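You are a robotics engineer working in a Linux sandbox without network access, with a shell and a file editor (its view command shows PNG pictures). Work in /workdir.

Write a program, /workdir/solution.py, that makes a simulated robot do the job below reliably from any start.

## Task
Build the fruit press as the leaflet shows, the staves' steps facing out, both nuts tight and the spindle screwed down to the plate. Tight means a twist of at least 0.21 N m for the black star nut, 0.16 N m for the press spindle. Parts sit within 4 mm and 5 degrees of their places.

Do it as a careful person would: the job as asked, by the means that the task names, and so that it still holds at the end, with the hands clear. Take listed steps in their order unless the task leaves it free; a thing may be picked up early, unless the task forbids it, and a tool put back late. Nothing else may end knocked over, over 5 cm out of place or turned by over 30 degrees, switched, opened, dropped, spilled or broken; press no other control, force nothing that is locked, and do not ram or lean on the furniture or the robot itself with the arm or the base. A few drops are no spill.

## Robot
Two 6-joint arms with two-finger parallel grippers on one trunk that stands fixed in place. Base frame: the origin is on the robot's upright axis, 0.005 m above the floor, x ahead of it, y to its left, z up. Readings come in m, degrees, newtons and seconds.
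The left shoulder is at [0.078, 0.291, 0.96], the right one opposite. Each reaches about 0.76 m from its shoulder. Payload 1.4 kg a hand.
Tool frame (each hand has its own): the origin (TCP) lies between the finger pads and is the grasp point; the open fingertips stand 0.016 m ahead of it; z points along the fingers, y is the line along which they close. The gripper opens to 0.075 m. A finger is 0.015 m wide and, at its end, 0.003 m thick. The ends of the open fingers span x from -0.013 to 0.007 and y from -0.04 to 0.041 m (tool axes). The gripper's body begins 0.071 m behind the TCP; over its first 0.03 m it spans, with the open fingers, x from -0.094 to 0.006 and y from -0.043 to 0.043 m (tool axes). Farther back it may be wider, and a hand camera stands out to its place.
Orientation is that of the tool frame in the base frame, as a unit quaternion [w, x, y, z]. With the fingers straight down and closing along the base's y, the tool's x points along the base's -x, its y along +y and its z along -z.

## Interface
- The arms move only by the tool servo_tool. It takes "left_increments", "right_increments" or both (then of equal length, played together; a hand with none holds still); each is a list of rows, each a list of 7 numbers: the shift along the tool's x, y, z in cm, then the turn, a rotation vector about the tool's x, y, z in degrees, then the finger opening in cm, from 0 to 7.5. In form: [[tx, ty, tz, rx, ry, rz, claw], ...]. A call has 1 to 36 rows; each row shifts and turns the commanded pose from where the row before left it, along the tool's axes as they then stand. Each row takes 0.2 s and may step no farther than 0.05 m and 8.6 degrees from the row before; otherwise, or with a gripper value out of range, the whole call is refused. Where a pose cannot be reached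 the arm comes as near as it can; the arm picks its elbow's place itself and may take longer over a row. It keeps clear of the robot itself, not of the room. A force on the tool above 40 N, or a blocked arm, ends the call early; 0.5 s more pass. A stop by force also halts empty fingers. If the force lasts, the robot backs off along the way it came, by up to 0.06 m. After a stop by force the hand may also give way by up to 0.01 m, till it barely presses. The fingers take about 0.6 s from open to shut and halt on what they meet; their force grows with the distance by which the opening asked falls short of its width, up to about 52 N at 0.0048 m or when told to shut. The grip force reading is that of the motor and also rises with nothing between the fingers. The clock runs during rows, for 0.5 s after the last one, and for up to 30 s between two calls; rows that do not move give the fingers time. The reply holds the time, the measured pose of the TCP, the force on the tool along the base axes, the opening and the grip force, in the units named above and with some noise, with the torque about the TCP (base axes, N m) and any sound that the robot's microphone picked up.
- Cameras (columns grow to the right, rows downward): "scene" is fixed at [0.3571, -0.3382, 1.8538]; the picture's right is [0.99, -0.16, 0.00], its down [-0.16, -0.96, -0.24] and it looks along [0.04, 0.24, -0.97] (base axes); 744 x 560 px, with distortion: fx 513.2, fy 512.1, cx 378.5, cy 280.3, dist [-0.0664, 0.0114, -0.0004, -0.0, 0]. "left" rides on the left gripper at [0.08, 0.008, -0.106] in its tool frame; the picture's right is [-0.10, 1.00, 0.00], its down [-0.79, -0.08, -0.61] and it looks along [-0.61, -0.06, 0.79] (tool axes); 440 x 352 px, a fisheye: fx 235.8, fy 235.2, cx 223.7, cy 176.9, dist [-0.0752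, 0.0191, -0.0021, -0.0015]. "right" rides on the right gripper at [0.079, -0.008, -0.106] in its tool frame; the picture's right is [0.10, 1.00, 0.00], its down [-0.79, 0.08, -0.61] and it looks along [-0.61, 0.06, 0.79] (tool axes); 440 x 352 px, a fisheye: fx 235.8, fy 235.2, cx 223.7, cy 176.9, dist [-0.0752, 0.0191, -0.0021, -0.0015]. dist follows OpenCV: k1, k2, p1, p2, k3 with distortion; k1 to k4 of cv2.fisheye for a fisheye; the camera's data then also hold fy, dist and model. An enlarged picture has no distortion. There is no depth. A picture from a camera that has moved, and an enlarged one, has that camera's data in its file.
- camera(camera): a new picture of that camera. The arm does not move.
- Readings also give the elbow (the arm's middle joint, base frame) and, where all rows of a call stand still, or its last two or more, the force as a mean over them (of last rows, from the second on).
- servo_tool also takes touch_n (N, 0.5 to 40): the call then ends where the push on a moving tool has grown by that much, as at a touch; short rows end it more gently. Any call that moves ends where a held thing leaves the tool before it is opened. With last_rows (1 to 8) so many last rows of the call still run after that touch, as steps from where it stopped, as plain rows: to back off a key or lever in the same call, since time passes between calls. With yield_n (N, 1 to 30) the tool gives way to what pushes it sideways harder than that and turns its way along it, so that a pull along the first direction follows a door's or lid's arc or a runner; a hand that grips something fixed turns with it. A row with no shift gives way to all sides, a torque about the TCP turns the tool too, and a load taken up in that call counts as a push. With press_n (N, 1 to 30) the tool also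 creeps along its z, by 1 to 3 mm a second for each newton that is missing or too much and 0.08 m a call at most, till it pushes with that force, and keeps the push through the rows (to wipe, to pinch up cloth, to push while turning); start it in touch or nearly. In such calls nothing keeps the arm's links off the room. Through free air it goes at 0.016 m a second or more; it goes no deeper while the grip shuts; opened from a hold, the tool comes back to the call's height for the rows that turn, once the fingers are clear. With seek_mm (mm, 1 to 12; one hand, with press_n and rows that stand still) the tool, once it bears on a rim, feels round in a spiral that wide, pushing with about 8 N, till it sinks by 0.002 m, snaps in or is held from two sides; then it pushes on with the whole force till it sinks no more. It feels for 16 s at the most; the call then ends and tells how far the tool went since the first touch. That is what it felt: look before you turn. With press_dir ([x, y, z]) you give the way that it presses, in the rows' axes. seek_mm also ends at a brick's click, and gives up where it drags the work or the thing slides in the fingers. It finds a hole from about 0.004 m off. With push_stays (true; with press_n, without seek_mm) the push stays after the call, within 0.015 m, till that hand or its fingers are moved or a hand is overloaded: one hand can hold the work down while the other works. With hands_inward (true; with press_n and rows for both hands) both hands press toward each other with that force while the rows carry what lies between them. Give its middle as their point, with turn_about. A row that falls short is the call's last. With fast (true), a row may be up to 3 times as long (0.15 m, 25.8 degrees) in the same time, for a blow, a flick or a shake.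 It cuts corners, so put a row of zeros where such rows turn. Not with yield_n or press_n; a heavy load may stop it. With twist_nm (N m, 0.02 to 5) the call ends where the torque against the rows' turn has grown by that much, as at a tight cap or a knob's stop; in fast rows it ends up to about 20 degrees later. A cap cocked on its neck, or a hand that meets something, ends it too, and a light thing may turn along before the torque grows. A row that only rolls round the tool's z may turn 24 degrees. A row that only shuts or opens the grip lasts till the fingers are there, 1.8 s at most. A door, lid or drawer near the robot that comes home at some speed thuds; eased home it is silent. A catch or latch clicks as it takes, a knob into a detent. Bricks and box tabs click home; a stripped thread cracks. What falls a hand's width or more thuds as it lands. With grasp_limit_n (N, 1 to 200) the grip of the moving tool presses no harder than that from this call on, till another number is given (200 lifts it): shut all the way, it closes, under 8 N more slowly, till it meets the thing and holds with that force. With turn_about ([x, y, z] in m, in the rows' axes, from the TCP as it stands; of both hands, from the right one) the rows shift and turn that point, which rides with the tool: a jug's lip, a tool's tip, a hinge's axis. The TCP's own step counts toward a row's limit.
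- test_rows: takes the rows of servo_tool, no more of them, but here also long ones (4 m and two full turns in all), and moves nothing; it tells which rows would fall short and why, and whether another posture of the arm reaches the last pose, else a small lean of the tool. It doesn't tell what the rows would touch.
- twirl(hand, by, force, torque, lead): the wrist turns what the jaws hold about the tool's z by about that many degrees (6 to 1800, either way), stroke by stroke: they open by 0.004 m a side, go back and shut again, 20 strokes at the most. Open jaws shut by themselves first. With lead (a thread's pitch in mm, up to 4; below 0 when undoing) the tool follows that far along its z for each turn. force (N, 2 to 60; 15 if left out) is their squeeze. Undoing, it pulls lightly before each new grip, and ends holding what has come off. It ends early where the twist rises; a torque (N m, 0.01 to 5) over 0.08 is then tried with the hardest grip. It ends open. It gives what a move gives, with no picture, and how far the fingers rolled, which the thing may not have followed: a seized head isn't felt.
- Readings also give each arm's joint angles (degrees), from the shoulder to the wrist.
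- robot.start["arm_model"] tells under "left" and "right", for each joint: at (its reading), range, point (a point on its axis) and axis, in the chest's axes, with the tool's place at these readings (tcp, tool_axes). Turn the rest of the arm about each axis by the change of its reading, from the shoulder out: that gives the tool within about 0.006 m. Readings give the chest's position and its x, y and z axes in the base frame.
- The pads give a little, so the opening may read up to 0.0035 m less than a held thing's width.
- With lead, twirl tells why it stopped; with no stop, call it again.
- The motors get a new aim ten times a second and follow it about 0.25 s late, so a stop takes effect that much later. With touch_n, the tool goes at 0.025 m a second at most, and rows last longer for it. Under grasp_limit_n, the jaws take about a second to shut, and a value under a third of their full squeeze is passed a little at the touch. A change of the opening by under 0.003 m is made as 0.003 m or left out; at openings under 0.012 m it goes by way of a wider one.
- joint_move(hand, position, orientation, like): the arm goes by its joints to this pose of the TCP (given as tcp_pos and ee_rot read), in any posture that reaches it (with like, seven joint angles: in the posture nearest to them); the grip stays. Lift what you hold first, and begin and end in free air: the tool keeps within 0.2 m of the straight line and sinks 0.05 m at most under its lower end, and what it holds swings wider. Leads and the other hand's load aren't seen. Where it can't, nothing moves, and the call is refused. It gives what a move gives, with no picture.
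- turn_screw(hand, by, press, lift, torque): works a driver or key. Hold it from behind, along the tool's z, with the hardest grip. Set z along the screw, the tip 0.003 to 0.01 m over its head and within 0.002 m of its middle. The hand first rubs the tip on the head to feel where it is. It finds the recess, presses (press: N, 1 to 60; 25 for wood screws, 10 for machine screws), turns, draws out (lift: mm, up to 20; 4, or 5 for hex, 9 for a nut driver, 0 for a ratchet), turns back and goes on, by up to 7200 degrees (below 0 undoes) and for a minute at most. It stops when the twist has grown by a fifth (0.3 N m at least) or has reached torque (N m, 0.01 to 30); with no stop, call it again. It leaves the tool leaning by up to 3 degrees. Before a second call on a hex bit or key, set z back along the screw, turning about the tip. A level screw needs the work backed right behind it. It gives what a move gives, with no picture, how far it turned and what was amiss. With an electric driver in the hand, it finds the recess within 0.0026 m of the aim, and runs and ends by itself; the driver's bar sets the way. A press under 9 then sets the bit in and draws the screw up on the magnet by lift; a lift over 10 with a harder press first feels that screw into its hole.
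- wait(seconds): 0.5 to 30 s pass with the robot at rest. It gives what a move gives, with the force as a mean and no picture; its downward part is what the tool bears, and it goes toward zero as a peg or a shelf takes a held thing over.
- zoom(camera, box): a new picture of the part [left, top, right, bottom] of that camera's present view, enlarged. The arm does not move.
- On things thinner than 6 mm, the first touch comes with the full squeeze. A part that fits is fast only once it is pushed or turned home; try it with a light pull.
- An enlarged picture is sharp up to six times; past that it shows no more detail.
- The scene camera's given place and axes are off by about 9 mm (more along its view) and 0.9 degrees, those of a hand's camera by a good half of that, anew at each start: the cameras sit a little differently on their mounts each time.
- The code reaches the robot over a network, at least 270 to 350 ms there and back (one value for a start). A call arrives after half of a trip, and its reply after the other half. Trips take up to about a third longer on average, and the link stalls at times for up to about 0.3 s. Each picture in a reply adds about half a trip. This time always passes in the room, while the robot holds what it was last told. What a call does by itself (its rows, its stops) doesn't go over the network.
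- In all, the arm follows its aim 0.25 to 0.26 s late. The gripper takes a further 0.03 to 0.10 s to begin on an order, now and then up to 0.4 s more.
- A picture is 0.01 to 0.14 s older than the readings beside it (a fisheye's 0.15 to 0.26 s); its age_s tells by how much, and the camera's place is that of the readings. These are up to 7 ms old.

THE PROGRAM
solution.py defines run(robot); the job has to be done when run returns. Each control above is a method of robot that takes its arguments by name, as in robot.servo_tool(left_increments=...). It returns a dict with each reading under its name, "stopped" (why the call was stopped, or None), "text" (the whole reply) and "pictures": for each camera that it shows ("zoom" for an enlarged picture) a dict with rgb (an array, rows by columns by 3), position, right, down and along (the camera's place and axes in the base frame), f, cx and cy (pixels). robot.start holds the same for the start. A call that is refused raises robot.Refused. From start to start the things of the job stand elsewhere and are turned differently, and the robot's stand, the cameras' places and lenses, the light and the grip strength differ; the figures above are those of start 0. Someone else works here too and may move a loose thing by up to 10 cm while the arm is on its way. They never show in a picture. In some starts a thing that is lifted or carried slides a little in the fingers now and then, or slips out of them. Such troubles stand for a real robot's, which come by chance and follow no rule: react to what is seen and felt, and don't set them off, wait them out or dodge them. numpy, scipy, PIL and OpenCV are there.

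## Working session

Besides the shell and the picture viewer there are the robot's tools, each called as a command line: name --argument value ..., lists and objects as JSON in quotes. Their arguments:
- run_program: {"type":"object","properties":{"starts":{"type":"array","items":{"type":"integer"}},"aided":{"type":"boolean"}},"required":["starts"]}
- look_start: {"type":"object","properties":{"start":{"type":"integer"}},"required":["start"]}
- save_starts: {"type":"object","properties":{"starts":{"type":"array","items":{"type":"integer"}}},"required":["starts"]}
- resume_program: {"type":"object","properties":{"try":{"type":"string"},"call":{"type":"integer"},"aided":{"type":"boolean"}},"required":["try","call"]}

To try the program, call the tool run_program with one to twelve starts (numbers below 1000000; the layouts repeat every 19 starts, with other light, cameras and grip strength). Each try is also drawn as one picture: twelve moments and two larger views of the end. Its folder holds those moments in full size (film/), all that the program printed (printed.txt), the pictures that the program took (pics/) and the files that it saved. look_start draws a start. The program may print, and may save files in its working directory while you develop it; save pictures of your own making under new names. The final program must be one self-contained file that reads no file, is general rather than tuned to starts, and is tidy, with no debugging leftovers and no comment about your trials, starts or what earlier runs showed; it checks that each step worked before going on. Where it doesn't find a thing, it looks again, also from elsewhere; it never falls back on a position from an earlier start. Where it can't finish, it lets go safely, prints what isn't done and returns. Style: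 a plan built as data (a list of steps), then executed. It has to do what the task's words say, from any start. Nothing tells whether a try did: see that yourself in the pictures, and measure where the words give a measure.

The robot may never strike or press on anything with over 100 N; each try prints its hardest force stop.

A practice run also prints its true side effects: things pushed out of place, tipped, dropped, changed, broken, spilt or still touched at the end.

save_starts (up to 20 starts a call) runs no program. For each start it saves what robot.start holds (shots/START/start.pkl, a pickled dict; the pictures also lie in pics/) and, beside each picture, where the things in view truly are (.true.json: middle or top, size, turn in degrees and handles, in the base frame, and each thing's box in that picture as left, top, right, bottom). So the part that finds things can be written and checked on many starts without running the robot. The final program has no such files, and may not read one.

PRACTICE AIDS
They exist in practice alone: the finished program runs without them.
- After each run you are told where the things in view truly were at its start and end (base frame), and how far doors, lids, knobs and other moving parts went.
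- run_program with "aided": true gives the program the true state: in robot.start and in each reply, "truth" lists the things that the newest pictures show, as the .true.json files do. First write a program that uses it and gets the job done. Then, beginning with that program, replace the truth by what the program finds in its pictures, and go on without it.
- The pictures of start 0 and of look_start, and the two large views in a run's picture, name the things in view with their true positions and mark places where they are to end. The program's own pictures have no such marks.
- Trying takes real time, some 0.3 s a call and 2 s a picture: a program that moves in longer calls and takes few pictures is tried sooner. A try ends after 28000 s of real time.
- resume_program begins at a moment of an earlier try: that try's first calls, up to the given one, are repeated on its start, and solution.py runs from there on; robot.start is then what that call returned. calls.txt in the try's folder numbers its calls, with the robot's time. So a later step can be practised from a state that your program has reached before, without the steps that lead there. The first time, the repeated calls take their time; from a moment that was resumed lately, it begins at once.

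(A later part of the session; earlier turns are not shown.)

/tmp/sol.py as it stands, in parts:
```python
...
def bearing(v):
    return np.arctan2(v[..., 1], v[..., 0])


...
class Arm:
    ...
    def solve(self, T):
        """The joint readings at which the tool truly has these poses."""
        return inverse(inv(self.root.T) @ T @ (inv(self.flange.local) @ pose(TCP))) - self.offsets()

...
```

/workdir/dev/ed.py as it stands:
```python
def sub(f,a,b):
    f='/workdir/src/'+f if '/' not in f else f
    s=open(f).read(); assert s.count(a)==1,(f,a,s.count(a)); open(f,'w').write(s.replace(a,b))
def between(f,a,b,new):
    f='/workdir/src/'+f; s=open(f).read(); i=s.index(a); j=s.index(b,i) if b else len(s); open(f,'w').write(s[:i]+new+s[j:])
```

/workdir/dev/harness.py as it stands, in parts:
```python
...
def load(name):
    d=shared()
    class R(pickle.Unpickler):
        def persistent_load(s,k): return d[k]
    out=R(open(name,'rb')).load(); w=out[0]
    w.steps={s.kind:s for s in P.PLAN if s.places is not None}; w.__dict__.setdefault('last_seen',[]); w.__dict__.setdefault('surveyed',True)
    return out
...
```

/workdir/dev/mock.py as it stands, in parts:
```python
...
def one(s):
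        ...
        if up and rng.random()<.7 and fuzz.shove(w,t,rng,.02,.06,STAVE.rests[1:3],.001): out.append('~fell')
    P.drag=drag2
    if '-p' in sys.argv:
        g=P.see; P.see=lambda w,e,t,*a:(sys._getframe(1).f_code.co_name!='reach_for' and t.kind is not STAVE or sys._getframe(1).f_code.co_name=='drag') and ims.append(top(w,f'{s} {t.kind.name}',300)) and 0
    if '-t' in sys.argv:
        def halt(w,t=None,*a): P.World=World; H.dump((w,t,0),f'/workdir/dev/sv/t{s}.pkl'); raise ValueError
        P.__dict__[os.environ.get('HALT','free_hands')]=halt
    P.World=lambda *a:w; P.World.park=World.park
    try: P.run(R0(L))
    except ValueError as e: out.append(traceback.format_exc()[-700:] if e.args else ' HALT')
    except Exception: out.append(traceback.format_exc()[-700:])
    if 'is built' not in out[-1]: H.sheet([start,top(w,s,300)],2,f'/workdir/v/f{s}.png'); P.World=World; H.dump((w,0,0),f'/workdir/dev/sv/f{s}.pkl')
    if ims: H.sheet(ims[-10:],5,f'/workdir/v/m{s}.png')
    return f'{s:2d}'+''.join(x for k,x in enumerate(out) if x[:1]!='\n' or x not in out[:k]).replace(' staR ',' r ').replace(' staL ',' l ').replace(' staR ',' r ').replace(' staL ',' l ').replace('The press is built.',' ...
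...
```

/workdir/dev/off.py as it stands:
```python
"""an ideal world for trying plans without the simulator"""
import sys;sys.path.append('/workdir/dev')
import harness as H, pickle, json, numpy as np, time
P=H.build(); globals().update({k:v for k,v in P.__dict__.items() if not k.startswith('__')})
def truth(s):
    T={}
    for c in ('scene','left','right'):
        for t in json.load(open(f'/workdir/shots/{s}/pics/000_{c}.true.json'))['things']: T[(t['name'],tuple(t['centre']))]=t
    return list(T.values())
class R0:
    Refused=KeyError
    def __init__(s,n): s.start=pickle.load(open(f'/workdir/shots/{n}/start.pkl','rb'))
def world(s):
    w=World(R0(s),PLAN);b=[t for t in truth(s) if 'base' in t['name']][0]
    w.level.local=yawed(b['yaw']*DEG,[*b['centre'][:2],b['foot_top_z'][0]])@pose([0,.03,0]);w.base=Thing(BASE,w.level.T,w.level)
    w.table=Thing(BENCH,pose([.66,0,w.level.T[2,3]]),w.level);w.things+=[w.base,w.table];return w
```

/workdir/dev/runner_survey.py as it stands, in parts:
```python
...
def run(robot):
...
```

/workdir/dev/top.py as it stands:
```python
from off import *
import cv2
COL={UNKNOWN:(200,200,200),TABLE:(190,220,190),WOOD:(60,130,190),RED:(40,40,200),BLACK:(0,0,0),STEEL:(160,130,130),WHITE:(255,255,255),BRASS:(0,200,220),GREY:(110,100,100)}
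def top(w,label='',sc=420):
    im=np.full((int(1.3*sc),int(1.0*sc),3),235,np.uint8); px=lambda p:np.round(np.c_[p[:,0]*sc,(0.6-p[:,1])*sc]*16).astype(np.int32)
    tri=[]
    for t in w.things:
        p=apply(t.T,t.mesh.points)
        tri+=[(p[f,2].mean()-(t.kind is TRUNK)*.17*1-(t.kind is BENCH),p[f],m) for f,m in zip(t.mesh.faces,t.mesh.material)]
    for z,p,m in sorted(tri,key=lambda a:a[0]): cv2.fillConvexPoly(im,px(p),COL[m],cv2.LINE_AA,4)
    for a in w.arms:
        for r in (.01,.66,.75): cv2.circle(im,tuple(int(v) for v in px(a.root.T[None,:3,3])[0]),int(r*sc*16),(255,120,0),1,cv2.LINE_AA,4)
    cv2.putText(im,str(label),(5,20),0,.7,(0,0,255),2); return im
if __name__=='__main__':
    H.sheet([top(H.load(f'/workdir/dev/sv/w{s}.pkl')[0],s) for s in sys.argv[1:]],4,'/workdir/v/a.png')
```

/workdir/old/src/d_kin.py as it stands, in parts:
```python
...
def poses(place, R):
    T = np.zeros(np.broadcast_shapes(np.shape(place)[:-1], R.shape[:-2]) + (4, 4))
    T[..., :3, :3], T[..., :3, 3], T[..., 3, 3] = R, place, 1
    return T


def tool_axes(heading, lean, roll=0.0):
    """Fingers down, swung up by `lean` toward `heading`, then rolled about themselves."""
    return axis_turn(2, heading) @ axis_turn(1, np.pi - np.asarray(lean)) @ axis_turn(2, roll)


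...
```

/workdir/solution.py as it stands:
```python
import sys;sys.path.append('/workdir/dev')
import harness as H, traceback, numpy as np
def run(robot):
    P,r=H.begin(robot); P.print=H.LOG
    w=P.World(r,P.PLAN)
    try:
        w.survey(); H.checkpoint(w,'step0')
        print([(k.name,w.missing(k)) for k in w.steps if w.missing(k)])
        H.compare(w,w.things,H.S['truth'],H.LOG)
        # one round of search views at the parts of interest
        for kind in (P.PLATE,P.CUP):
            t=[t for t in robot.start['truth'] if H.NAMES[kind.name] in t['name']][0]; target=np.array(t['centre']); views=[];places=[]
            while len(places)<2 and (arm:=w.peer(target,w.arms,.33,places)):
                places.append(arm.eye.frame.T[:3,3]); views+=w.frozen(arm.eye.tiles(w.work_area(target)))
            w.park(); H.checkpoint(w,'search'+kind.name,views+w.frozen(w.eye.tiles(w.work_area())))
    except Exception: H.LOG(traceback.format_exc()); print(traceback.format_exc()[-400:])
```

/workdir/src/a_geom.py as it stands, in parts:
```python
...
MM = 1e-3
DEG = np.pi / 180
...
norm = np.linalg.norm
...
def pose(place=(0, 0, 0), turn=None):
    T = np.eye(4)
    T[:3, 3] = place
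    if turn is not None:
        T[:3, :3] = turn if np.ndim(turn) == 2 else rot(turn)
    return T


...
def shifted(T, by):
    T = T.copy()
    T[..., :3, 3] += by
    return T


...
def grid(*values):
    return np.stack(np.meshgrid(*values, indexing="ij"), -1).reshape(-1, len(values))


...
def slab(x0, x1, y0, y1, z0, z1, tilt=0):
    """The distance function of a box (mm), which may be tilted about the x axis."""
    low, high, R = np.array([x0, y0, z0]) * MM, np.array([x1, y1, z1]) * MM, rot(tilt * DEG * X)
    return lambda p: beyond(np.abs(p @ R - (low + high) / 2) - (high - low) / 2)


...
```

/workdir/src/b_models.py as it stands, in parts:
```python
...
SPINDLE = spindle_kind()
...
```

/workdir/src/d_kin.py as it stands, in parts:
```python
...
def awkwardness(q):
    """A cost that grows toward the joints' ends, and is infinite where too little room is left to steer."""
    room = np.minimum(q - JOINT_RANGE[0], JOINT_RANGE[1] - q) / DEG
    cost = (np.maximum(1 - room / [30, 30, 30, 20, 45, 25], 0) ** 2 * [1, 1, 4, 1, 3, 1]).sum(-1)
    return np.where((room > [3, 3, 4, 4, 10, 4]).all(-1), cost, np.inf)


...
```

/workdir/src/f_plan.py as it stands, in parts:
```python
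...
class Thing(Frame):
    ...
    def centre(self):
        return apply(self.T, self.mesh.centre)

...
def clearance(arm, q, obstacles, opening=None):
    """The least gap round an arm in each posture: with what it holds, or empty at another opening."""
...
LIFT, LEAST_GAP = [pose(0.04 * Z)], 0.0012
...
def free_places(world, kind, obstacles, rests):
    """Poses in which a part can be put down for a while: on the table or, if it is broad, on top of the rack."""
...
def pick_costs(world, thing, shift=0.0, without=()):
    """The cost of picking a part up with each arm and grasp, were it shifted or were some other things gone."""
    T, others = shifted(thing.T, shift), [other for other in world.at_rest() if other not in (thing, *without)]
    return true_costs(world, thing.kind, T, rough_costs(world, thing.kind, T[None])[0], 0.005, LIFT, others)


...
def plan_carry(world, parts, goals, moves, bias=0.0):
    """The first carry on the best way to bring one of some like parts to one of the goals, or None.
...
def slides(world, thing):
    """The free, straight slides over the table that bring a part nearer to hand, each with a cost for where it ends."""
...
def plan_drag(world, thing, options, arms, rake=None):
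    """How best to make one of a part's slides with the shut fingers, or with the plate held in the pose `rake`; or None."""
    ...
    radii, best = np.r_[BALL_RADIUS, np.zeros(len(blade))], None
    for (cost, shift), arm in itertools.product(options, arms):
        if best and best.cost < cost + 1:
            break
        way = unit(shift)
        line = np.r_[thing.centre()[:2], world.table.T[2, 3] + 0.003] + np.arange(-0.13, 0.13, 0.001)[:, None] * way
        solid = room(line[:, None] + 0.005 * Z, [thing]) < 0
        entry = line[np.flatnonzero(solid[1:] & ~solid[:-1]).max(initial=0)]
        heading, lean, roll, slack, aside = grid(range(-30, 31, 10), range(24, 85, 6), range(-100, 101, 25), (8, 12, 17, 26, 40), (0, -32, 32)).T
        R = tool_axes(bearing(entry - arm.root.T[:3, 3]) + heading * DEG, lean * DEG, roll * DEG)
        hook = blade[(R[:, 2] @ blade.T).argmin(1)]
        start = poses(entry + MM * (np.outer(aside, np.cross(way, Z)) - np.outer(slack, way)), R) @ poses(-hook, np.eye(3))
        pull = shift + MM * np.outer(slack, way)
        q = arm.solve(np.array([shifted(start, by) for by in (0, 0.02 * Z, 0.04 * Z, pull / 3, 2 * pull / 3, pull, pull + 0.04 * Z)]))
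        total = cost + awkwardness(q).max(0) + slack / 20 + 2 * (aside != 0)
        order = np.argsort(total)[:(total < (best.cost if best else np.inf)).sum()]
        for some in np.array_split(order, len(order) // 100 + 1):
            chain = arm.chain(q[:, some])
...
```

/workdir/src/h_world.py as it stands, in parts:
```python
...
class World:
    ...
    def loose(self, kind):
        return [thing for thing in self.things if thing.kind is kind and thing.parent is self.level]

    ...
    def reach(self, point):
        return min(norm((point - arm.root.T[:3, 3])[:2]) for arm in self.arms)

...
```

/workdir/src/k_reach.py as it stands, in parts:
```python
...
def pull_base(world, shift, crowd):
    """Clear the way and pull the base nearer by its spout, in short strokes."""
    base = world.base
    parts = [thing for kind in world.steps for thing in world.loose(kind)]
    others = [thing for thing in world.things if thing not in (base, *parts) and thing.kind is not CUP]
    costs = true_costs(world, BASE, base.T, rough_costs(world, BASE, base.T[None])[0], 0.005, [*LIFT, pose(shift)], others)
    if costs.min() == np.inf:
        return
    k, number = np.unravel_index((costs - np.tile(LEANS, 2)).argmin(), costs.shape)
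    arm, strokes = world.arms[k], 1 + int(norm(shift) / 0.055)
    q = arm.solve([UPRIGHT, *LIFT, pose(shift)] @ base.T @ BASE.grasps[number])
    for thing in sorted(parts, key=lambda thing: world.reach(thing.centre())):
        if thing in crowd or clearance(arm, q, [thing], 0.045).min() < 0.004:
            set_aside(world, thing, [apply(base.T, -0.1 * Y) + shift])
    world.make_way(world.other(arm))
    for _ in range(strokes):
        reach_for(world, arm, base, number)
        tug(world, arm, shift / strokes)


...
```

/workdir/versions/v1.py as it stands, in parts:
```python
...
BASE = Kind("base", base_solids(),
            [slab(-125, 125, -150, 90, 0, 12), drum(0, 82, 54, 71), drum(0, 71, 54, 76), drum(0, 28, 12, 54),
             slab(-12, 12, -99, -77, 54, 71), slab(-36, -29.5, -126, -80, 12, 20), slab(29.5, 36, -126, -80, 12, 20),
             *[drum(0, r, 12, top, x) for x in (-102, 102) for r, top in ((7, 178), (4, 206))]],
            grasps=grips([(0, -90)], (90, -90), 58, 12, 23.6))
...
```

```bash
cd /workdir/dev; grep -n "^SPINDLE" -A6 ../src/b_models.py | cut -c1-170; cat ../src/j_screw.py; cat > t.py <<'E'
from off import *
w=H.load('sv/f798.pkl')[0]; s=w.loose(SPINDLE)[0]; print(s.T, w.base.T[:3,3]); c=pick_costs(w,s); print(c.min(1),[w.reach(s.centre())])
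E
python t.py
```

```text
159:SPINDLE = spindle_kind()
160-HOLDER = Kind("spindle holder", [box(-29.5, 29.5, -29.5, 29.5, 0, 35, GREY), column([(6.5, 34), (6.5, 35.1)], BLACK, 16)],
161-              [slab(-30, 30, -30, 30, 0, 35)], 4)
162-RACK_SLOTS = grid(np.array([-1.5, -0.5, 0.5, 1.5]) * 51.3, [-23.5, 23.5])
163-RACK = Kind("rack", [box(-106.5, 106.5, -45, 45, 0, 25, GREY),
164-                     *[box(x - 18.6, x + 18.6, y - 7.3, y + 7.3, 24, 25.1, BLACK) for x, y in RACK_SLOTS]],
165-            [slab(-107, 107, -47, 47, 0, 26)], 2)


# ---------------------------------------------------------------- screwing: the leaning hand swings round like a spanner

FLAT = 45 * DEG


def on_axis(thing, height, yaw):
    return thing.place.T @ yawed(yaw, np.multiply.outer(height, Z))


def swing_costs(arm, thing, tools, obstacles):
    q, others = arm.solve(tools), [other for other in obstacles if other is not thing]
    return np.where(clearance(arm, q, others, thing.kind.widths[0] + 0.016) > 0.001, awkwardness(q), np.inf)


def best_swing(world, thing, obstacles):
    """The easiest long strokes on a part: their cost, the arm, the grasp and the range of yaws."""
    yaws, options = np.arange(0, 360, 5) * DEG, []
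    for arm, grasp in itertools.product(world.arms, thing.kind.grasps[4:len(LEANS)]):
        cost = np.max([swing_costs(arm, thing, on_axis(thing, z, yaws) @ grasp, obstacles) for z in (0, thing.off()[2] + 0.02)], 0)
        for count in (10, 19, 28):
            worst = ndimage.maximum_filter1d(cost, count, mode="wrap", origin=-(count // 2))
            low = yaws[worst.argmin()]
            options.append((worst.min() + 25 / count, arm, grasp, low, low + yaws[count - 1]))
    return min(options, key=first)


def screwing_cost(world):
    """A cost that is high where a nut or the spindle will be hard to turn, with the base where it stands."""
    built, total = [thing for thing in world.things if thing.kind not in world.steps], 0
    for kind, step in world.steps.items():
        for place in {tuple(T[:3, 3]): T for T in step.places}.values():
            built.append(Thing(kind, world.base.T @ shifted(place, step.thread * MM * Z), None))
            built[-1].place = Frame(place, world.base)
            if step.thread:
                cost, _, grasp, *_ = best_swing(world, built[-1], built)
                total += np.interp(cost, (1.3, 2.6, 4), (0, 8, 50)) + np.interp(np.arccos(-grasp[2, 2]) / DEG, (66, 78, 84), (0, 6, 45))
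    return total


def stroke(arm, thing, angle, pitch=0.0, press=0.0):
    """Turn the tool about a part's thread, following its pitch (mm)."""
    axis = thing.place.T
    yaws = np.linspace(0, angle, int(abs(angle) / (6.5 * DEG)) + 2)
    yaws = np.r_[yaws[1] / 2, yaws[1:-1], angle - yaws[1] / 2, angle - yaws[1] / 5, angle]
    path = arm.toward(on_axis(thing, yaws * pitch * MM / (2 * np.pi), yaws) @ inv(axis) @ arm.tool.T)
    arm.follow(path, False, np.array([arm.strain(-press * Z, (0, 0, 0), q) for q in path]))


def start_thread(world, step):
    """Set the part on its thread and give it a first turn."""
    (entry, play), = step.gates
    places = free_places_of(world, step)
    cramped = sum(np.minimum(rough_costs(world, step.kind, world.base.T @ places @ yawed(-turn * DEG, step.thread * MM * Z)), 2) for turn in (20, 50))
    fitting = fetch(world, step.kind, places, [(entry + 25) * MM * Z, step.thread * MM * Z], cramped.reshape(len(places), -1))
    arm, thing = fitting.arm, fitting.thing
    for _ in range(6):
        fitting.line_up(entry * MM, play, step.degrees)
        fitting.dip(max(entry - 6, step.thread - 0.6) * MM)
        if entry - 6 > step.thread:
            fitting.work_down(step.thread * MM)
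        fitting.look(0.004)
        yaws = -np.arange(0, 65, 5) * DEG
        costs = swing_costs(arm, thing, holding(arm, on_axis(thing, thing.off()[2], yaws)), [*world.things, Shadow(world.other(arm), 0.04)])
        stroke(arm, thing, yaws[np.cumprod(costs[1:] < max(1.5, costs[0] + 0.5)).sum()], step.pitch, press=2)
        fitting.look(0.004)
        LOG("  started", costs, arm.q / DEG, thing.off() / np.repeat([MM, DEG], 3))  # DEV
        if thing.off()[2] < (step.thread + 1.6) * MM and norm(thing.off()[:2]) < 0.0018:
            fitting.release(thing.off()[2])
            fitting.look(0.004)
            return arm.lift(0.025)
        arm.glide(fitting.tool_at((entry + 12) * MM * Z), 0.004, False)
        fitting.look(0.008)
    raise Trouble(f"the {thing.kind.name} does not take its thread")


def tighten(world, step):
    """Turn a started part down, stroke by stroke, till it holds back well over the torque asked.

    The squeeze is limited so that the fingers slip, or are pried apart by the flats, before the thread is overloaded.
    """
    thing = next(thing for thing in world.fitted(step.kind) if not thing.tight)
    cost, arm, grasp, low, high = best_swing(world, thing, world.things)
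    if cost == np.inf:
        raise Hopeless(f"no hand has room to turn the {thing.kind.name}")
    fitting, width, pitch = Fitting(world, arm, thing), thing.kind.widths[0], step.pitch * MM

    def next_hold():
        yaw = high + min(wrap(thing.off()[5] - high + 15 * DEG, FLAT) - 15 * DEG, 2 * DEG)
        return on_axis(thing, thing.off()[2], yaw) @ grasp

    def still_to_swing():
        return wrap(bearing((inv(thing.place.T) @ arm.tool.T @ inv(grasp))[:3, 0]) - low)

    arm.grip(width + 0.016)
    fitting.come(shifted(next_hold(), 0.02 * Z), arm.solve(on_axis(thing, thing.off()[2] / 2, np.linspace(low, high, 5)) @ grasp))
    arm.glide(next_hold())
    reckoned, strained = thing.off()[2], 0
    for count in range(70):
        arm.settle(next_hold(), tolerance((3, 3, 2), (3, 3, 6)))
        arm.regain()
        arm.grip(0, np.clip(2 - reckoned / pitch, 0.5, 1.45) / width)
        if abs(arm.width - width) > 0.004:
            raise Trouble(f"the fingers did not close properly on the {thing.kind.name}")
        height, rest, narrowest = thing.off()[2], still_to_swing(), arm.width
        while rest > DEG and not thing.tight:
            angle = min(max((reckoned / pitch - 0.35) * 2 * np.pi, 11 * DEG), rest)
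            stroke(arm, thing, -angle, step.pitch, press=2 * (count < 2))
            advance = angle / (2 * np.pi) * pitch
            rest, height, reckoned, narrowest = rest - angle, height - advance, reckoned - advance, min(narrowest, arm.width)
            if height < 0.002:
                strained += arm.torque[2] > step.torque + 0.18
                thing.tight = strained > 2 or arm.width > narrowest + 0.0011
            LOG("  stroke", count, angle / DEG, height / MM, reckoned / MM, arm.torque, arm.width / MM)  # DEV
        thing.put(on_axis(thing, height, low + still_to_swing()), world.base)
        world.belief.reset(thing, (0.3, 0.3, 1), (0.3, 0.3, 3))
        arm.grip(width + 0.016)
        if thing.tight:
            arm.lift(0.025)
            world.belief.loosen(world.base, (1, 1, 0), (0, 0, 1))
            return fitting.look(0.004)
        stroke(arm, thing, high - low - still_to_swing())
        if count % 3 == 0:
            fitting.look(0.003)
            reckoned += (thing.off()[2] - reckoned) / 2
            if thing.off()[2] > reckoned + 0.002:
                break
    raise Trouble(f"the {thing.kind.name} does not get tight")
[[-0.33 -0.06 -0.94  0.24]
 [-0.38 -0.91  0.19 -0.37]
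 [-0.86  0.42  0.28  0.73]
 [ 0.    0.    0.    1.  ]] [ 0.57 -0.14  0.73]
[inf inf] [np.float64(0.16210983790984423)]
```

View /workdir/v/f798.png

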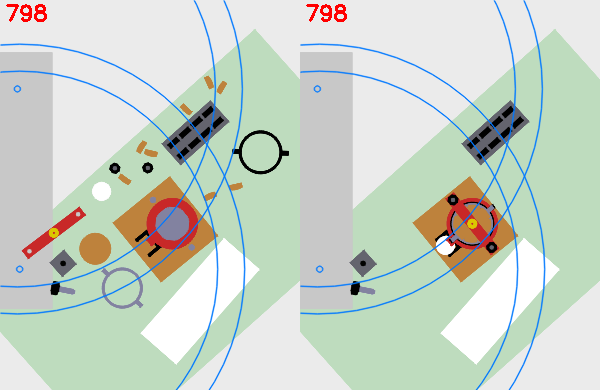

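```bash
cd /workdir/dev; sed -n '/^LEANS/,/^def stave_section/p' ../src/b_models.py | cut -c1-170 | head -70; sed -n '/^def spindle_kind/,/^BASE/p' ../src/b_models.py; grep -n "^TRUNK" -A2 ../src/b_models.py;  sed -n '/^JOINT_RANGE/p;/^def awkwardness/,/^$/p' ../src/d_kin.py; cat > t.py <<'E'
from off import *
w=H.load('sv/f798.pkl')[0]; s=w.loose(SPINDLE)[0]; a=w.arms[1]
o=slides(w,s); print(len(o),o[:2])
for r in (.1,.12,.14,.16,.18,.2,.22):
    p=a.root.T[:3,3]*(1,1,0)+(r,-.05,.745); leans=np.arange(-36,37,12)
    q=a.solve(poses(np.tile(p,(len(leans),1)),tool_axes(np.full(len(leans),bearing(p-a.root.T[:3,3])),leans*DEG,0*leans)))
    print(r,awkwardness(q),clearance(a,q,[w.things[0]],0)*1e3)
E
python t.py
```

```text
LEANS = np.arange(-24, 85, 6) * DEG
UPRIGHT, CENTRE = pose(), [(0, 0)]
ROUND, FLATS = range(0, 360, 15), np.arange(22.5, 360, 45)
MAKESHIFT = 2.5  # the cost from which a grasp serves to move a part about, but not to fit it
PASSING = 3.2  # the cost from which a grasp turns into another one as the fingers shut


def tipped(degrees, x, z, spin=0.0):
    """A resting pose, tipped over about the y axis."""
    return pose(np.array([x, 0, z]) * MM, degrees * DEG * Y) @ yawed(spin * DEG)


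def grips(places, headings, low, depth, width, cost=0.0, rest=UPRIGHT, short=0):
    """Grasps from above of a part in one of its resting poses, the fingertips `low` over its foot."""
    found = []
    for place, heading, lean in itertools.product(places, headings, LEANS):
        R = tool_axes(0, lean)
        pad = PAD @ R.T
        patch = pad[pad[:, 2] < pad[:, 2].min() + depth * MM]
        tool = pose([-patch[:, 0].mean() - short * MM, 0, low * MM - pad[:, 2].min()], R)
        found.append((inv(rest) @ yawed(heading * DEG, np.r_[place, 0] * MM) @ tool, width * MM, cost))
    return found


def turning_grips(headings, leans, height, width):
    """Grasps at unusual leans, by which a part that has tipped over can be turned back."""
    return [(poses(height * MM * Z, tool_axes(heading * DEG, lean * DEG)) @ pose(-13 * MM * Z), width * MM, MAKESHIFT)
            for heading in headings for lean in leans]


class Kind:
    """A sort of thing: how it looks, the room it takes, how it can lie and how it can be held.

    Half a turn about one of the axes `flips` leaves it looking much the same.
    """

    def __init__(self, name, solids, bulk, turns=1, mass=0.0, grasps=(), rests=(UPRIGHT,), squeeze=200, flips=()):
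        self.name, self.mesh, self.bulk, self.turns = name, Mesh(solids), bulk, turns
        self.mass, self.rests, self.squeeze = mass, rests, squeeze
        self.flips = [turn_about(self.mesh.centre, np.pi * axis) for axis in flips]
        points, faces = self.mesh.scatter(3000)
        self.skin = points[spread_out(points, int(np.clip(self.mesh.radius * 1100, 30, 120)))]
        normals, materials = self.mesh.normals[faces], self.mesh.material[faces]
        exposed = self.distance(points + np.array([9, 16, 28, 45])[:, None, None] * MM * (normals + Z / 2)).min(0) > -MM
        vague = np.isin(materials, (UNKNOWN, STEEL) if RED in materials else UNKNOWN)
        shown = np.flatnonzero(exposed & (normals[:, 2] > -0.4) & ~vague)[:len(self.skin) + 20]
        self.samples = (points - 1.5 * MM * normals)[shown], normals[shown], materials[shown]
        self.grasps, self.widths, self.costs = (np.array([g[k] for g in grasps]) for k in range(3))

    def distance(self, points):
        return np.min([piece(points) for piece in self.bulk], 0)

    def yaws(self, rest, step):
        """A resting pose, turned about the upright in all ways that look different."""
        return yawed(np.arange(0, 359 * DEG / (self.turns if abs(rest[2, 2]) > 0.999 else 1), step)) @ rest


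def base_solids():
    solids = [box(-125, 125, -149.8, 90.2, 0, 12.2, WOOD), column([(28, 12.2), (26.5, 54)], RED, 24),
              column([(81.8, 54), (81.8, 60)], RED, 48), tube(77.6, 81.85, 54, 70.8, RED, arc=(-83.6, 263.6)),
              ring([(65.3, 60), (70.8, 60), (70.8, 75.9), (66.3, 75.9), (65.3, 74.4)], RED),
              column([(55.8, 60), (55.8, 74.2)], RED, 8, phase=0.5),
              column([(55.8, 74.2), (55.8, 75.2), (54.7, 76.2)], STEEL, 8, phase=0.5),
              box(-11.8, 11.8, -98.3, -77.6, 54, 60, RED), box(-29.5, 29.5, -86.3, -80.3, 12.2, 20, BLACK)]
    for s in (-1, 1):
        solids += [column([(7, 12.2), (7, 178)], STEEL, 20, (102 * s, 0)),
                   column([(3.9, 178), (3.9, 203.5), (2.7, 205)], STEEL, 16, (102 * s, 0)),
                   box(9.1 * s, 11.8 * s, -98.3, -77.6, 54, 70.8, RED),
                   box(29.5 * s, 35.6 * s, -126.3, -80.3, 12.2, 20, BLACK)]
    for k in range(8):
def spindle_kind():
    lying, level = tipped(75.2, -45, 4.2, 22.5), tipped(90, -66, 19.1, 22.5)
    grasps = grips(CENTRE, FLATS, 56, 16, 41) + grips([(18.8, 0)], (0, 180), 11, 18, 41, 0.3, lying)
    grasps += turning_grips(FLATS, (-140, -125, 125, 140), 14, 11.2)
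    for skew in (-1, 0, 1):
        cost, width = MAKESHIFT + abs(skew), 12 + 9 * abs(skew)
        grasps += grips(CENTRE, 15 * skew + np.array([90, -90]), 27, 11, width, cost, level, short=3)
        grasps += grips([(-27, 0)], 23 * skew + np.array([0, 180]), 3.5, 12, width, cost, lying)
    return Kind("spindle", [column([(3.9, 0), (5.6, 5), (5.6, 60)], STEEL, 20), column([(20.7, 60), (20.7, 72)], BLACK, 8)],
                [drum(0, 6, 0, 60), drum(0, 20.5, 60, 72)], 8, 0.06, grasps, [lying, tipped(180, 0, 72)])


BASE = Kind("base", base_solids(),
170:TRUNK = Kind("trunk", [box(-70, 170, -425, 425, 835, 893, UNKNOWN), column([(30, 893), (30, 1650)], UNKNOWN, 8, (-30, 0))],
171-             [slab(-70, 175, -430, 430, 825, 900), drum(0, 45, 0, 1700, -30), drum(0, 100, 0, 850),
172-              drum(0, 55, 890, 1010, 60, -300), drum(0, 55, 890, 1010, 60, 300)])
JOINT_RANGE = np.array([[-140, -85, 20, -89, -89, -119], [140, 115, 172, 89, 89, 119]]) * DEG
def awkwardness(q):
    """A cost that grows toward the joints' ends, and is infinite where too little room is left to steer."""
    room = np.minimum(q - JOINT_RANGE[0], JOINT_RANGE[1] - q) / DEG
    cost = (np.maximum(1 - room / [30, 30, 30, 20, 45, 25], 0) ** 2 * [1, 1, 4, 1, 3, 1]).sum(-1)
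    return np.where((room > [3, 3, 4, 4, 10, 4]).all(-1), cost, np.inf)

22 [(np.float64(0.3), array([0.16, 0.  , 0.  ])), (np.float64(0.3), array([0.16, 0.03, 0.  ]))]
0.1 [0.   0.   0.36 1.77  inf  inf  inf] [-36.24 -40.15 -50.22 -61.   -46.41 -54.08 -95.4 ]
0.12 [0.   0.   0.09 1.11  inf  inf  inf] [-23.03 -40.15 -50.22 -61.   -41.21 -43.64 -84.77]
0.14 [0.   0.   0.   0.58 2.33  inf  inf] [ -2.76 -31.03 -50.22 -61.   -41.21 -36.99 -64.8 ]
0.16 [0.   0.   0.   0.22 1.55  inf  inf] [ 17.46 -11.19 -38.44 -61.   -40.19 -26.82 -45.27]
0.18 [0.   0.   0.   0.03 0.91  inf  inf] [ 30.     8.72 -18.79 -43.68 -40.19 -22.89 -25.68]
0.2 [0.   0.   0.   0.   0.42 2.1   inf] [ 30.    28.67   0.98 -24.08 -40.19 -16.65 -12.4 ]
0.22 [0.   0.   0.   0.   0.12 1.33  inf] [ 30.    30.    20.81  -4.38 -25.82 -15.26   1.2 ]
```

```bash
cd /workdir/dev; python - <<'E'
from ed import *
sub('f_plan.py',"""        heading, lean, roll, slack, aside = grid(range(-30, 31, 10), range(24, 85, 6), range(-100, 101, 25), (8, 12, 17, 26, 40), (0, -32, 32)).T
""","""        leans = np.arange(24, 85, 6) if world.reach(entry) > 0.35 else np.arange(-60, 25, 12)
        heading, lean, roll, slack, aside = grid(range(-30, 31, 10), leans, range(-100, 101, 25), (8, 12, 17, 26, 40), (0, -32, 32)).T
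""")
sub('k_reach.py',"""    q = arm.solve([UPRIGHT, *LIFT, pose(shift)] @ base.T @ BASE.grasps[number])
""","""    q = arm.solve(shifted(base.T @ BASE.grasps[number], grid((0, 0.5, 1), (0, 0.04)) @ [shift, Z]))
""")
E
grep -n "^def shifted" -A6 ../src/a_geom.py; cat > t.py <<'E'
from off import *
w=H.load('sv/f798.pkl')[0]; s=w.loose(SPINDLE)[0]; a=w.arms[1]
print(plan_drag(w,s,slides(w,s),w.arms))
E
python t.py | cut -c1-200 | head -3
```

```text
45:def shifted(T, by):
46-    T = T.copy()
47-    T[..., :3, 3] += by
48-    return T
49-
50-
51-def turn_about(point, vector):
[0 0]   drag right False 2.786 0.3 [150.35  54.72   0.  ] 10 -24 -100 8 32 [ -18.53   27.59  136.81   37.74    2.4  -101.34]
[0 0]   drag right False 1.156 0.3 [138.56  80.     0.  ] 10 -36 100 12 0 [-35.58  37.78 126.17  48.99  12.51  85.08]
Drag(cost=np.float64(1.1562395661704912), arm=<press.Arm object at 0x7f72a8e725d0>, hook=array([0.01, 0.  , 0.02]), start=array([[ 0.42,  0.71, -0.56,  0.2 ],
```

```bash
cd /workdir/dev; python - <<'E'
from ed import *
sub('k_reach.py',"""    q = arm.solve(shifted(base.T @ BASE.grasps[number], grid((0, 0.5, 1), (0, 0.04)) @ [shift, Z]))
""","""    q = arm.solve(poses(grid((0, 0.5, 1), (0, 0.04)) @ [shift, Z], np.eye(3)) @ base.T @ BASE.grasps[number])
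""")
E
cat > t.py <<'E'
from off import *
print(poses(grid((0, 0.5, 1), (0, 0.04)) @ [np.array([.1,0,0]), Z], np.eye(3))[:,:3,3])
E
python t.py; pgrep -af mock.py | wc -l; python /workdir/fz; cmp /workdir/solution.py /workdir/versions/v1.py
```

```text
[[0.   0.   0.  ]
 [0.   0.   0.04]
 [0.05 0.   0.  ]
 [0.05 0.   0.04]
 [0.1  0.   0.  ]
 [0.1  0.   0.04]]
4
23 of 24
795[n5 mv:spi dr:cro] cupR <pull_base> nutL
    !the nut has slid in the fingers['<lambda>:44', 'pull_base:21', 'set_aside:151', 'put_down:115'] <pull_base> nutL basL basL <drag> blaL blaL steR steR plaL croL(2.4) nutL nutL spiR OK 188s {'lift/tug stave': -7, 'reach_for/pull_base stave': -9}
798[n8] cupR staL(4.0) plaL <drag>~fell staL(4.0) plaL plaL <drag> blaL blaR steR plaR croL(1.0) nutL nutR
    !no hand can bring the spindle to its place['start_thread:56', 'fetch:180', 'take:164', 'free_part:120'] Not done: the spindle in its thread; the spindle tight on th 670s {}
[('794', '61', "{'lift/pick_up rack': -13}"), ('796', '61', "{'lift/pick_up spindle holder': -16}"), ('795', '188', "{'lift/tug stave': -7, 'reach_for/pull_base stave': -9}"), ('797', '725', "{'put_down/rake_near rack': -5}"), ('804', '59', "{'lift/pick_up rack': -11, 'lift/pick_up spindle holder': -15}"), ('803', '187', "{'put_down/set_aside rack': -5}"), ('813', '107', "{'lift/pick_up rack': -13}")]
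/workdir/solution.py /workdir/versions/v1.py differ: byte 8, line 1
```

```bash
cd /workdir/dev; cat > t.py <<'E'
from off import *
import cProfile,pstats
w=H.load('sv/w7.pkl')[0]; s=max(w.loose(STAVE),key=lambda t:w.reach(t.centre()))
pr=cProfile.Profile(); pr.enable()
o=slides(w,s); print(len(o)); plan_drag(w,s,o,w.arms,inv(PLATE.grasps[7]))
pr.disable(); pstats.Stats(pr).sort_stats('cumtime').print_stats(12)
E
timeout 500 python t.py | cut -c1-140 | grep -v "^$"; sed -n '/^def slab/,/^def spread/p' ../src/*.py | head -40
```

```text
15
[0 0]   drag left True 16.035 11.58 [-46.98  17.1    0.  ] 20 66 -100 17 -32 [ -14.49   85.18   33.52   -2.69  -24.26 -109.78]
[0 0]   drag left True 15.58 11.979 [-43.3  25.    0. ] -20 72 100 26 -32 [-11.55  81.69  49.03 -22.38  15.57 106.75]
         2596162 function calls (2560148 primitive calls) in 12.135 seconds
   Ordered by: cumulative time
   List reduced from 247 to 12 due to restriction <12>
   ncalls  tottime  percall  cumtime  percall filename:lineno(function)
        1    0.256    0.256    9.532    9.532 /workdir/src/f_plan.py:323(plan_drag)
     1783    0.304    0.000    6.510    0.004 /workdir/src/f_plan.py:37(room)
    15152    1.198    0.000    6.104    0.000 /workdir/src/f_plan.py:28(distance)
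        1    0.001    0.001    2.603    2.603 /workdir/src/f_plan.py:309(slides)
      237    0.001    0.000    2.557    0.011 /workdir/src/f_plan.py:311(cost)
     2418    0.022    0.000    2.552    0.001 /workdir/src/b_models.py:60(distance)
      237    0.002    0.000    2.544    0.011 /workdir/src/f_plan.py:201(pick_costs)
22574/3222    0.009    0.000    2.543    0.001 {built-in method builtins.sorted}
      272    0.001    0.000    2.541    0.009 /workdir/src/f_plan.py:319(<genexpr>)
      976    0.338    0.000    2.229    0.002 /workdir/src/e_arm.py:110(solve)
    77187    1.972    0.000    1.972    0.000 {method 'reduce' of 'numpy.ufunc' objects}
     4405    0.378    0.000    1.963    0.000 /workdir/src/a_geom.py:190(<lambda>)
def slab(x0, x1, y0, y1, z0, z1, tilt=0):
    """The distance function of a box (mm), which may be tilted about the x axis."""
    low, high, R = np.array([x0, y0, z0]) * MM, np.array([x1, y1, z1]) * MM, rot(tilt * DEG * X)
    return lambda p: beyond(np.abs(p @ R - (low + high) / 2) - (high - low) / 2)


def drum(r0, r1, z0, z1, x=0, y=0):
    """The distance function of an upright tube (mm), solid where r0 is 0."""
    low, high = np.array([r0 or -r1, z0]) * MM, np.array([r1, z1]) * MM
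    return lambda p: beyond(np.abs(np.stack([np.hypot(p[..., 0] - x * MM, p[..., 1] - y * MM), p[..., 2]], -1)
                                   - (low + high) / 2) - (high - low) / 2)


def beyond(excess):
    return norm(np.maximum(excess, 0), axis=-1) + np.minimum(excess.max(-1), 0)


# ---------------------------------------------------------------- the things (sizes in mm)

# Sections of a finger in the tool's frame: z, x from, x to, inner face, outer face.
FINGER = np.array([(16, -5.2, 5.0, 0, 2.0), (13.5, -9.3, 7.3, 0, 2.2), (2, -18.4, 6.9, 0, 4.3), (-12, -31.1, 6.9, 0.7, 6.7),
                   (-24, -41.7, 7.2, 1.3, 11.3), (-36, -52.8, 7.2, 2.0, 16.3), (-48, -72.3, 6.8, 2.9, 21.9),
                   (-60, -89.5, 5.1, 3.5, 24.6)])
PAD = np.array([(x, 0, z) for z in range(-8, 17) for x in range(-20, 8)
                if np.interp(-z, -FINGER[:, 0], FINGER[:, 1]) <= x <= np.interp(-z, -FINGER[:, 0], FINGER[:, 2])]) * MM
LEANS = np.arange(-24, 85, 6) * DEG
UPRIGHT, CENTRE = pose(), [(0, 0)]
ROUND, FLATS = range(0, 360, 15), np.arange(22.5, 360, 45)
MAKESHIFT = 2.5  # the cost from which a grasp serves to move a part about, but not to fit it
PASSING = 3.2  # the cost from which a grasp turns into another one as the fingers shut


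def tipped(degrees, x, z, spin=0.0):
    """A resting pose, tipped over about the y axis."""
    return pose(np.array([x, 0, z]) * MM, degrees * DEG * Y) @ yawed(spin * DEG)


def grips(places, headings, low, depth, width, cost=0.0, rest=UPRIGHT, short=0):
    """Grasps from above of a part in one of its resting poses, the fingertips `low` over its foot."""
    found = []
```

```bash
cd /workdir/dev; tail -n 6 /tmp/fuzz.txt | cut -c1-400; pkill -f mock.py; sleep 1; python t.py | grep "function calls"; python - <<'E'
from ed import *
between('a_geom.py','def slab(',None,'''def slab(x0, x1, y0, y1, z0, z1, tilt=0):
    """The distance function of a box (mm), which may be tilted about the x axis."""
    c, s = np.cos(tilt * DEG), np.sin(tilt * DEG)
    return lambda x, y, z: beyond((x, x0, x1), (c * y + s * z, y0, y1), (c * z - s * y, z0, z1))


def drum(r0, r1, z0, z1, x0=0, y0=0):
    """The distance function of an upright tube (mm), solid where r0 is 0."""
    return lambda x, y, z: beyond((np.sqrt((x - x0 * MM) ** 2 + (y - y0 * MM) ** 2), r0 or -r1, r1), (z, z0, z1))


def beyond(*limited):
    excess = np.array([np.maximum(low * MM - value, value - high * MM) for value, low, high in limited])
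    return norm(np.maximum(excess, 0), axis=0) + np.minimum(excess.max(0), 0)
''')
sub('b_models.py',"""        return np.min([piece(points) for piece in self.bulk], 0)
""","""        coordinates = np.moveaxis(points, -1, 0).copy()
        return np.min([piece(*coordinates) for piece in self.bulk], 0)
""")
E
diff <(sed -n '1,/^def slab/p' ../src/a_geom.py) <(sed -n '1,/^def slab/p' ../versions/src_v1/a_geom.py); sed -n '/^def slab/,$p' ../versions/src_v1/a_geom.py | grep "^def"; python t.py | head -24 | cut -c1-140 | grep -v "^$"; sed -n '/^def inverse/,/^def [a-z]*[^e](/p' ../src/d_kin.py | head -50
```

```text
809[n19 mv:cro] cupR <pull_base> nutL r basR basR l l r r r r l l l r blaL blaR plaR <drag> steR steR plaR croR(1.0) croR(2.4) nutL nutL nutR spiR OK 148s {}
810[n20 dr:sta] cupR l l l r l r l r l l blaR steR plaL croL(2.4) nutR nutL spiR spiR OK 77s {}
811[n21 dr:cro] cupR <pull_base> nutL basR basR l l l l r r l l l l r staL(0.9) r blaL plaR steR plaR croR(2.4) nutL nutL nutL spiR(2.5) spiR OK 116s {}
812[n22 dr:spi] cupR r r r r r r l r l r blaL blaR steR plaR croR(2.4) nutR nutR spiR(2.5) spiR OK 59s {}
813[n23 mv:spi dr:sta] cupR <pull_base> basR basR r r r r r r l r staL(1.5) l r blaL blaL spiR steR plaR croR(2.4) nutL nutR spiR OK 107s {'lift/pick_up rack': -13}
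814[n24 mv:ste dr:nut] cupR <pull_base> l basL r l l l l l l l blaL blaL steR plaL croL(2.4) nutR nutL(2.5) nutL spiR OK 116s {}
         2596162 function calls (2560148 primitive calls) in 9.103 seconds
def slab(x0, x1, y0, y1, z0, z1, tilt=0):
def drum(r0, r1, z0, z1, x=0, y=0):
def beyond(excess):
15
[0 0]   drag left True 16.035 11.58 [-46.98  17.1    0.  ] 20 66 -100 17 -32 [ -14.49   85.18   33.52   -2.69  -24.26 -109.78]
[0 0]   drag left True 15.58 11.979 [-43.3  25.    0. ] -20 72 100 26 -32 [-11.55  81.69  49.03 -22.38  15.57 106.75]
         2640039 function calls (2603525 primitive calls) in 7.287 seconds
   Ordered by: cumulative time
   List reduced from 247 to 12 due to restriction <12>
   ncalls  tottime  percall  cumtime  percall filename:lineno(function)
        1    0.186    0.186    5.598    5.598 /workdir/src/f_plan.py:323(plan_drag)
     1783    0.189    0.000    3.282    0.002 /workdir/src/f_plan.py:37(room)
    15152    0.783    0.000    3.027    0.000 /workdir/src/f_plan.py:28(distance)
        1    0.001    0.001    1.688    1.688 /workdir/src/f_plan.py:309(slides)
      237    0.001    0.000    1.666    0.007 /workdir/src/f_plan.py:311(cost)
24992/5140    0.011    0.000    1.664    0.000 {built-in method builtins.sorted}
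      237    0.002    0.000    1.659    0.007 /workdir/src/f_plan.py:201(pick_costs)
      272    0.000    0.000    1.659    0.006 /workdir/src/f_plan.py:319(<genexpr>)
      976    0.234    0.000    1.511    0.002 /workdir/src/e_arm.py:110(solve)
    15152    1.226    0.000    1.226    0.000 {built-in method scipy.spatial._distance_pybind.cdist_euclidean}
      651    0.122    0.000    1.192    0.002 /workdir/src/e_arm.py:123(balls)
def inverse(T):
    """Joint angles for tool poses; a pose out of reach gives an elbow at the end of its range."""
    R = T[..., :3, :3]
    centre = T[..., :3, 3] - R @ TCP
    yaw = bearing(centre)
    R = axis_turn(2, -yaw) @ R
    total = np.arctan2(R[..., 0, 2], R[..., 2, 2]) % (2 * np.pi)
    swing = -np.arcsin(np.clip(R[..., 1, 2], -1, 1))
    roll = np.arctan2(R[..., 1, 0], R[..., 1, 1])
    out = norm(centre[..., :2], axis=-1) - OFFSET - WRIST * np.sin(total)
    up = centre[..., 2] - WRIST * np.cos(total)
    bend = np.arccos(np.clip((out ** 2 + up ** 2 - UPPER ** 2 - FORE ** 2) / (2 * UPPER * FORE), -1, np.cos(JOINT_RANGE[0, 2] - FORE_BEND)))
    shoulder = np.arctan2(out, up) - np.arctan2(FORE * np.sin(bend), UPPER + FORE * np.cos(bend))
    elbow = bend + FORE_BEND
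    return np.stack([yaw, shoulder, elbow, total - shoulder - elbow, swing, roll], -1)


def in_range(q):
    return ((q > JOINT_RANGE[0] + DEG) & (q < JOINT_RANGE[1] - DEG)).all()


def awkwardness(q):
```

```bash
cd /workdir/dev; python - <<'E'
from ed import *
sub('./mock.py',"    try: P.run(","""    import signal
    def late(*a): raise ValueError
    signal.signal(signal.SIGALRM,late); signal.alarm(int(os.environ.get('LIMIT',450)))
    try: P.run(""")
E
(nohup timeout 7000 python mock.py 795 798 $(seq 817 833) $(seq 835 868) > /tmp/fuzz.txt 2>&1 &) ; sleep 5; while pgrep -f "python mock.py" >/dev/null; do sleep 10; done; python /workdir/fz
```

```text
Still running in the background as job /tmp/bash_jobs.1000/dec9d09a1107 (pid 18773).
```

```bash
python /workdir/fz
```

```text
32 of 34
841[n51 dr:cup] cupL <pull_base> nutL plaL
    !no hand can get at the steel hoop['<lambda>:44', 'pull_base:21', 'set_aside:149', 'easiest_grasp:142'] <pull_base> <pull_base> <pull_base> <pull_base> <pull_base> <pull_base> <pull_base> <pull_base> Not done: stave 1 in its pocket, step outward; stave 2 in it 231s {'put_down/set_aside rack': -5}
843[n53 mv:sta dr:ste] cupR <pull_base> nutL basR basR blaL blaR plaR plaR plaR plaR plaR plaR plaR plaR
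    !the steel hoop does not come to hand['run:86', 'insert:314', 'fetch:180', 'take:174'] plaR plaR plaR plaR plaR plaR plaR plaR plaR plaR plaR plaR plaR plaR plaR plaR plaR plaR plaR plaR plaR plaR plaR plaR plaR plaR plaR plaR plaR plaR plaR plaR plaR plaR plaR plaR plaR plaR plaR plaR plaR plaR plaR plaR plaR plaR plaR plaR plaR plaR plaR plaR plaR plaR plaR plaR plaR plaR plaR plaR plaR plaR plaR plaR Not done: the steel hoop on the staves' steps; the plate in  134s {'put_down/set_aside stave': -6}
[('795', '71', "{'put_down/set_aside stave': -4}"), ('822', '102', "{'put_down/set_aside rack': -5}"), ('823', '38', "{'lift/pick_up rack': -11, 'lift/pick_up spindle holder': -15}"), ('820', '282', "{'lift/pick_up rack': -12}"), ('832', '48', "{'lift/pick_up rack': -13}"), ('827', '305', "{'lift/pick_up base': -6}"), ('835', '195', "{'put_down/rake_near rack': -5, 'lift/pick_up rack': -4}"), ('839', '218', "{'put_down/rake_near rack': -5}"), ('842', '34', "{'lift/pick_up rack': -11, 'lift/pick_up spindle holder': -15}")]
```

```bash
cd /workdir/dev; cat > t.py <<'E'
from off import *
w=H.load('sv/f843.pkl')[0]; s=w.loose(STEEL_HOOP)[0]; p=w.loose(PLATE)[0]; st=w.steps[STEEL_HOOP]
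print(s.T[:3,3],p.T[:3,3],pick_costs(w,s).min(1),w.reach(s.centre()))
goals=w.base.T@st.places; moves=[pose(.047*Z)]
print(plan_carry(w,[s],goals,moves)); print(len(free_places(w,STEEL_HOOP,[t for t in w.things if t is not s],[UPRIGHT])))
w.things.remove(p); c=plan_carry(w,[s],goals,moves); print(c.to[:3,3],c.arm.hand); print(np.unique(free_places(w,STEEL_HOOP,[t for t in w.things if t is not s],[UPRIGHT])[:,:3,3].round(2),axis=0))
print(np.unique(free_places(w,PLATE,w.things,[UPRIGHT])[:,:3,3].round(2),axis=0))
E
python t.py
```

```text
[ 0.75 -0.32  0.73] [ 0.61 -0.31  0.73] [inf inf] 0.6855439203472478
None
259
[0 0]   plan steel hoop 4.41 [np.int64(0), np.int64(165), np.int64(267)] right 107 lean 48 13
[ 0.57 -0.63  0.73] right
[[ 0.47  0.44  0.73]
 [ 0.49  0.4   0.73]
 [ 0.51  0.43  0.73]
 [ 0.52  0.22  0.75]
 [ 0.52  0.24  0.75]
 [ 0.53  0.13  0.75]
 [ 0.53  0.16  0.75]
 [ 0.53  0.19  0.75]
 [ 0.53  0.39  0.73]
 [ 0.56  0.44  0.73]
 [ 0.57 -0.63  0.73]
 [ 0.58  0.39  0.73]
 [ 0.6   0.42  0.73]
 [ 0.6   0.47  0.73]
 [ 0.61 -0.55  0.73]
 [ 0.61 -0.31  0.73]
 [ 0.62  0.37  0.73]
 [ 0.63 -0.6   0.73]
 [ 0.65 -0.31  0.73]
 [ 0.65  0.4   0.73]
 [ 0.65  0.44  0.73]
 [ 0.66 -0.62  0.73]
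 [ 0.66  0.28  0.73]
 [ 0.66  0.32  0.73]
 [ 0.67  0.19  0.73]
 [ 0.67  0.23  0.73]
 [ 0.68  0.36  0.73]
 [ 0.69  0.15  0.73]
 [ 0.69  0.45  0.73]
 [ 0.7  -0.32  0.73]
 [ 0.7   0.31  0.73]
 [ 0.7   0.4   0.73]
 [ 0.71  0.22  0.73]
 [ 0.71  0.27  0.73]
 [ 0.72 -0.36  0.73]
 [ 0.72  0.18  0.73]
 [ 0.73  0.36  0.73]
 [ 0.74 -0.33  0.73]]
[[ 0.46  0.37  0.73]
 [ 0.47  0.44  0.73]
 [ 0.49  0.4   0.73]
 [ 0.5   0.36  0.73]
 [ 0.51  0.43  0.73]
 [ 0.51  0.48  0.73]
 [ 0.52  0.22  0.75]
 [ 0.52  0.24  0.75]
 [ 0.53  0.13  0.75]
 [ 0.53  0.16  0.75]
 [ 0.53  0.19  0.75]
 [ 0.53  0.39  0.73]
 [ 0.54 -0.6   0.73]
 [ 0.55  0.48  0.73]
 [ 0.56  0.44  0.73]
 [ 0.57 -0.63  0.73]
 [ 0.58 -0.59  0.73]
 [ 0.58  0.39  0.73]
 [ 0.6   0.42  0.73]
 [ 0.6   0.47  0.73]
 [ 0.61 -0.55  0.73]
 [ 0.61 -0.31  0.73]
 [ 0.62 -0.64  0.73]
 [ 0.62  0.37  0.73]
 [ 0.63 -0.6   0.73]
 [ 0.64  0.49  0.73]
 [ 0.65  0.4   0.73]
 [ 0.65  0.44  0.73]
 [ 0.66 -0.62  0.73]
 [ 0.66  0.11  0.73]
 [ 0.66  0.28  0.73]
 [ 0.66  0.32  0.73]
 [ 0.67 -0.58  0.73]
 [ 0.67  0.19  0.73]
 [ 0.67  0.23  0.73]
 [ 0.68  0.36  0.73]
 [ 0.69  0.15  0.73]
 [ 0.69  0.45  0.73]
 [ 0.69  0.49  0.73]
 [ 0.7   0.31  0.73]
 [ 0.7   0.4   0.73]
 [ 0.71  0.22  0.73]
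 [ 0.71  0.27  0.73]
 [ 0.72  0.18  0.73]
 [ 0.73  0.36  0.73]]
```

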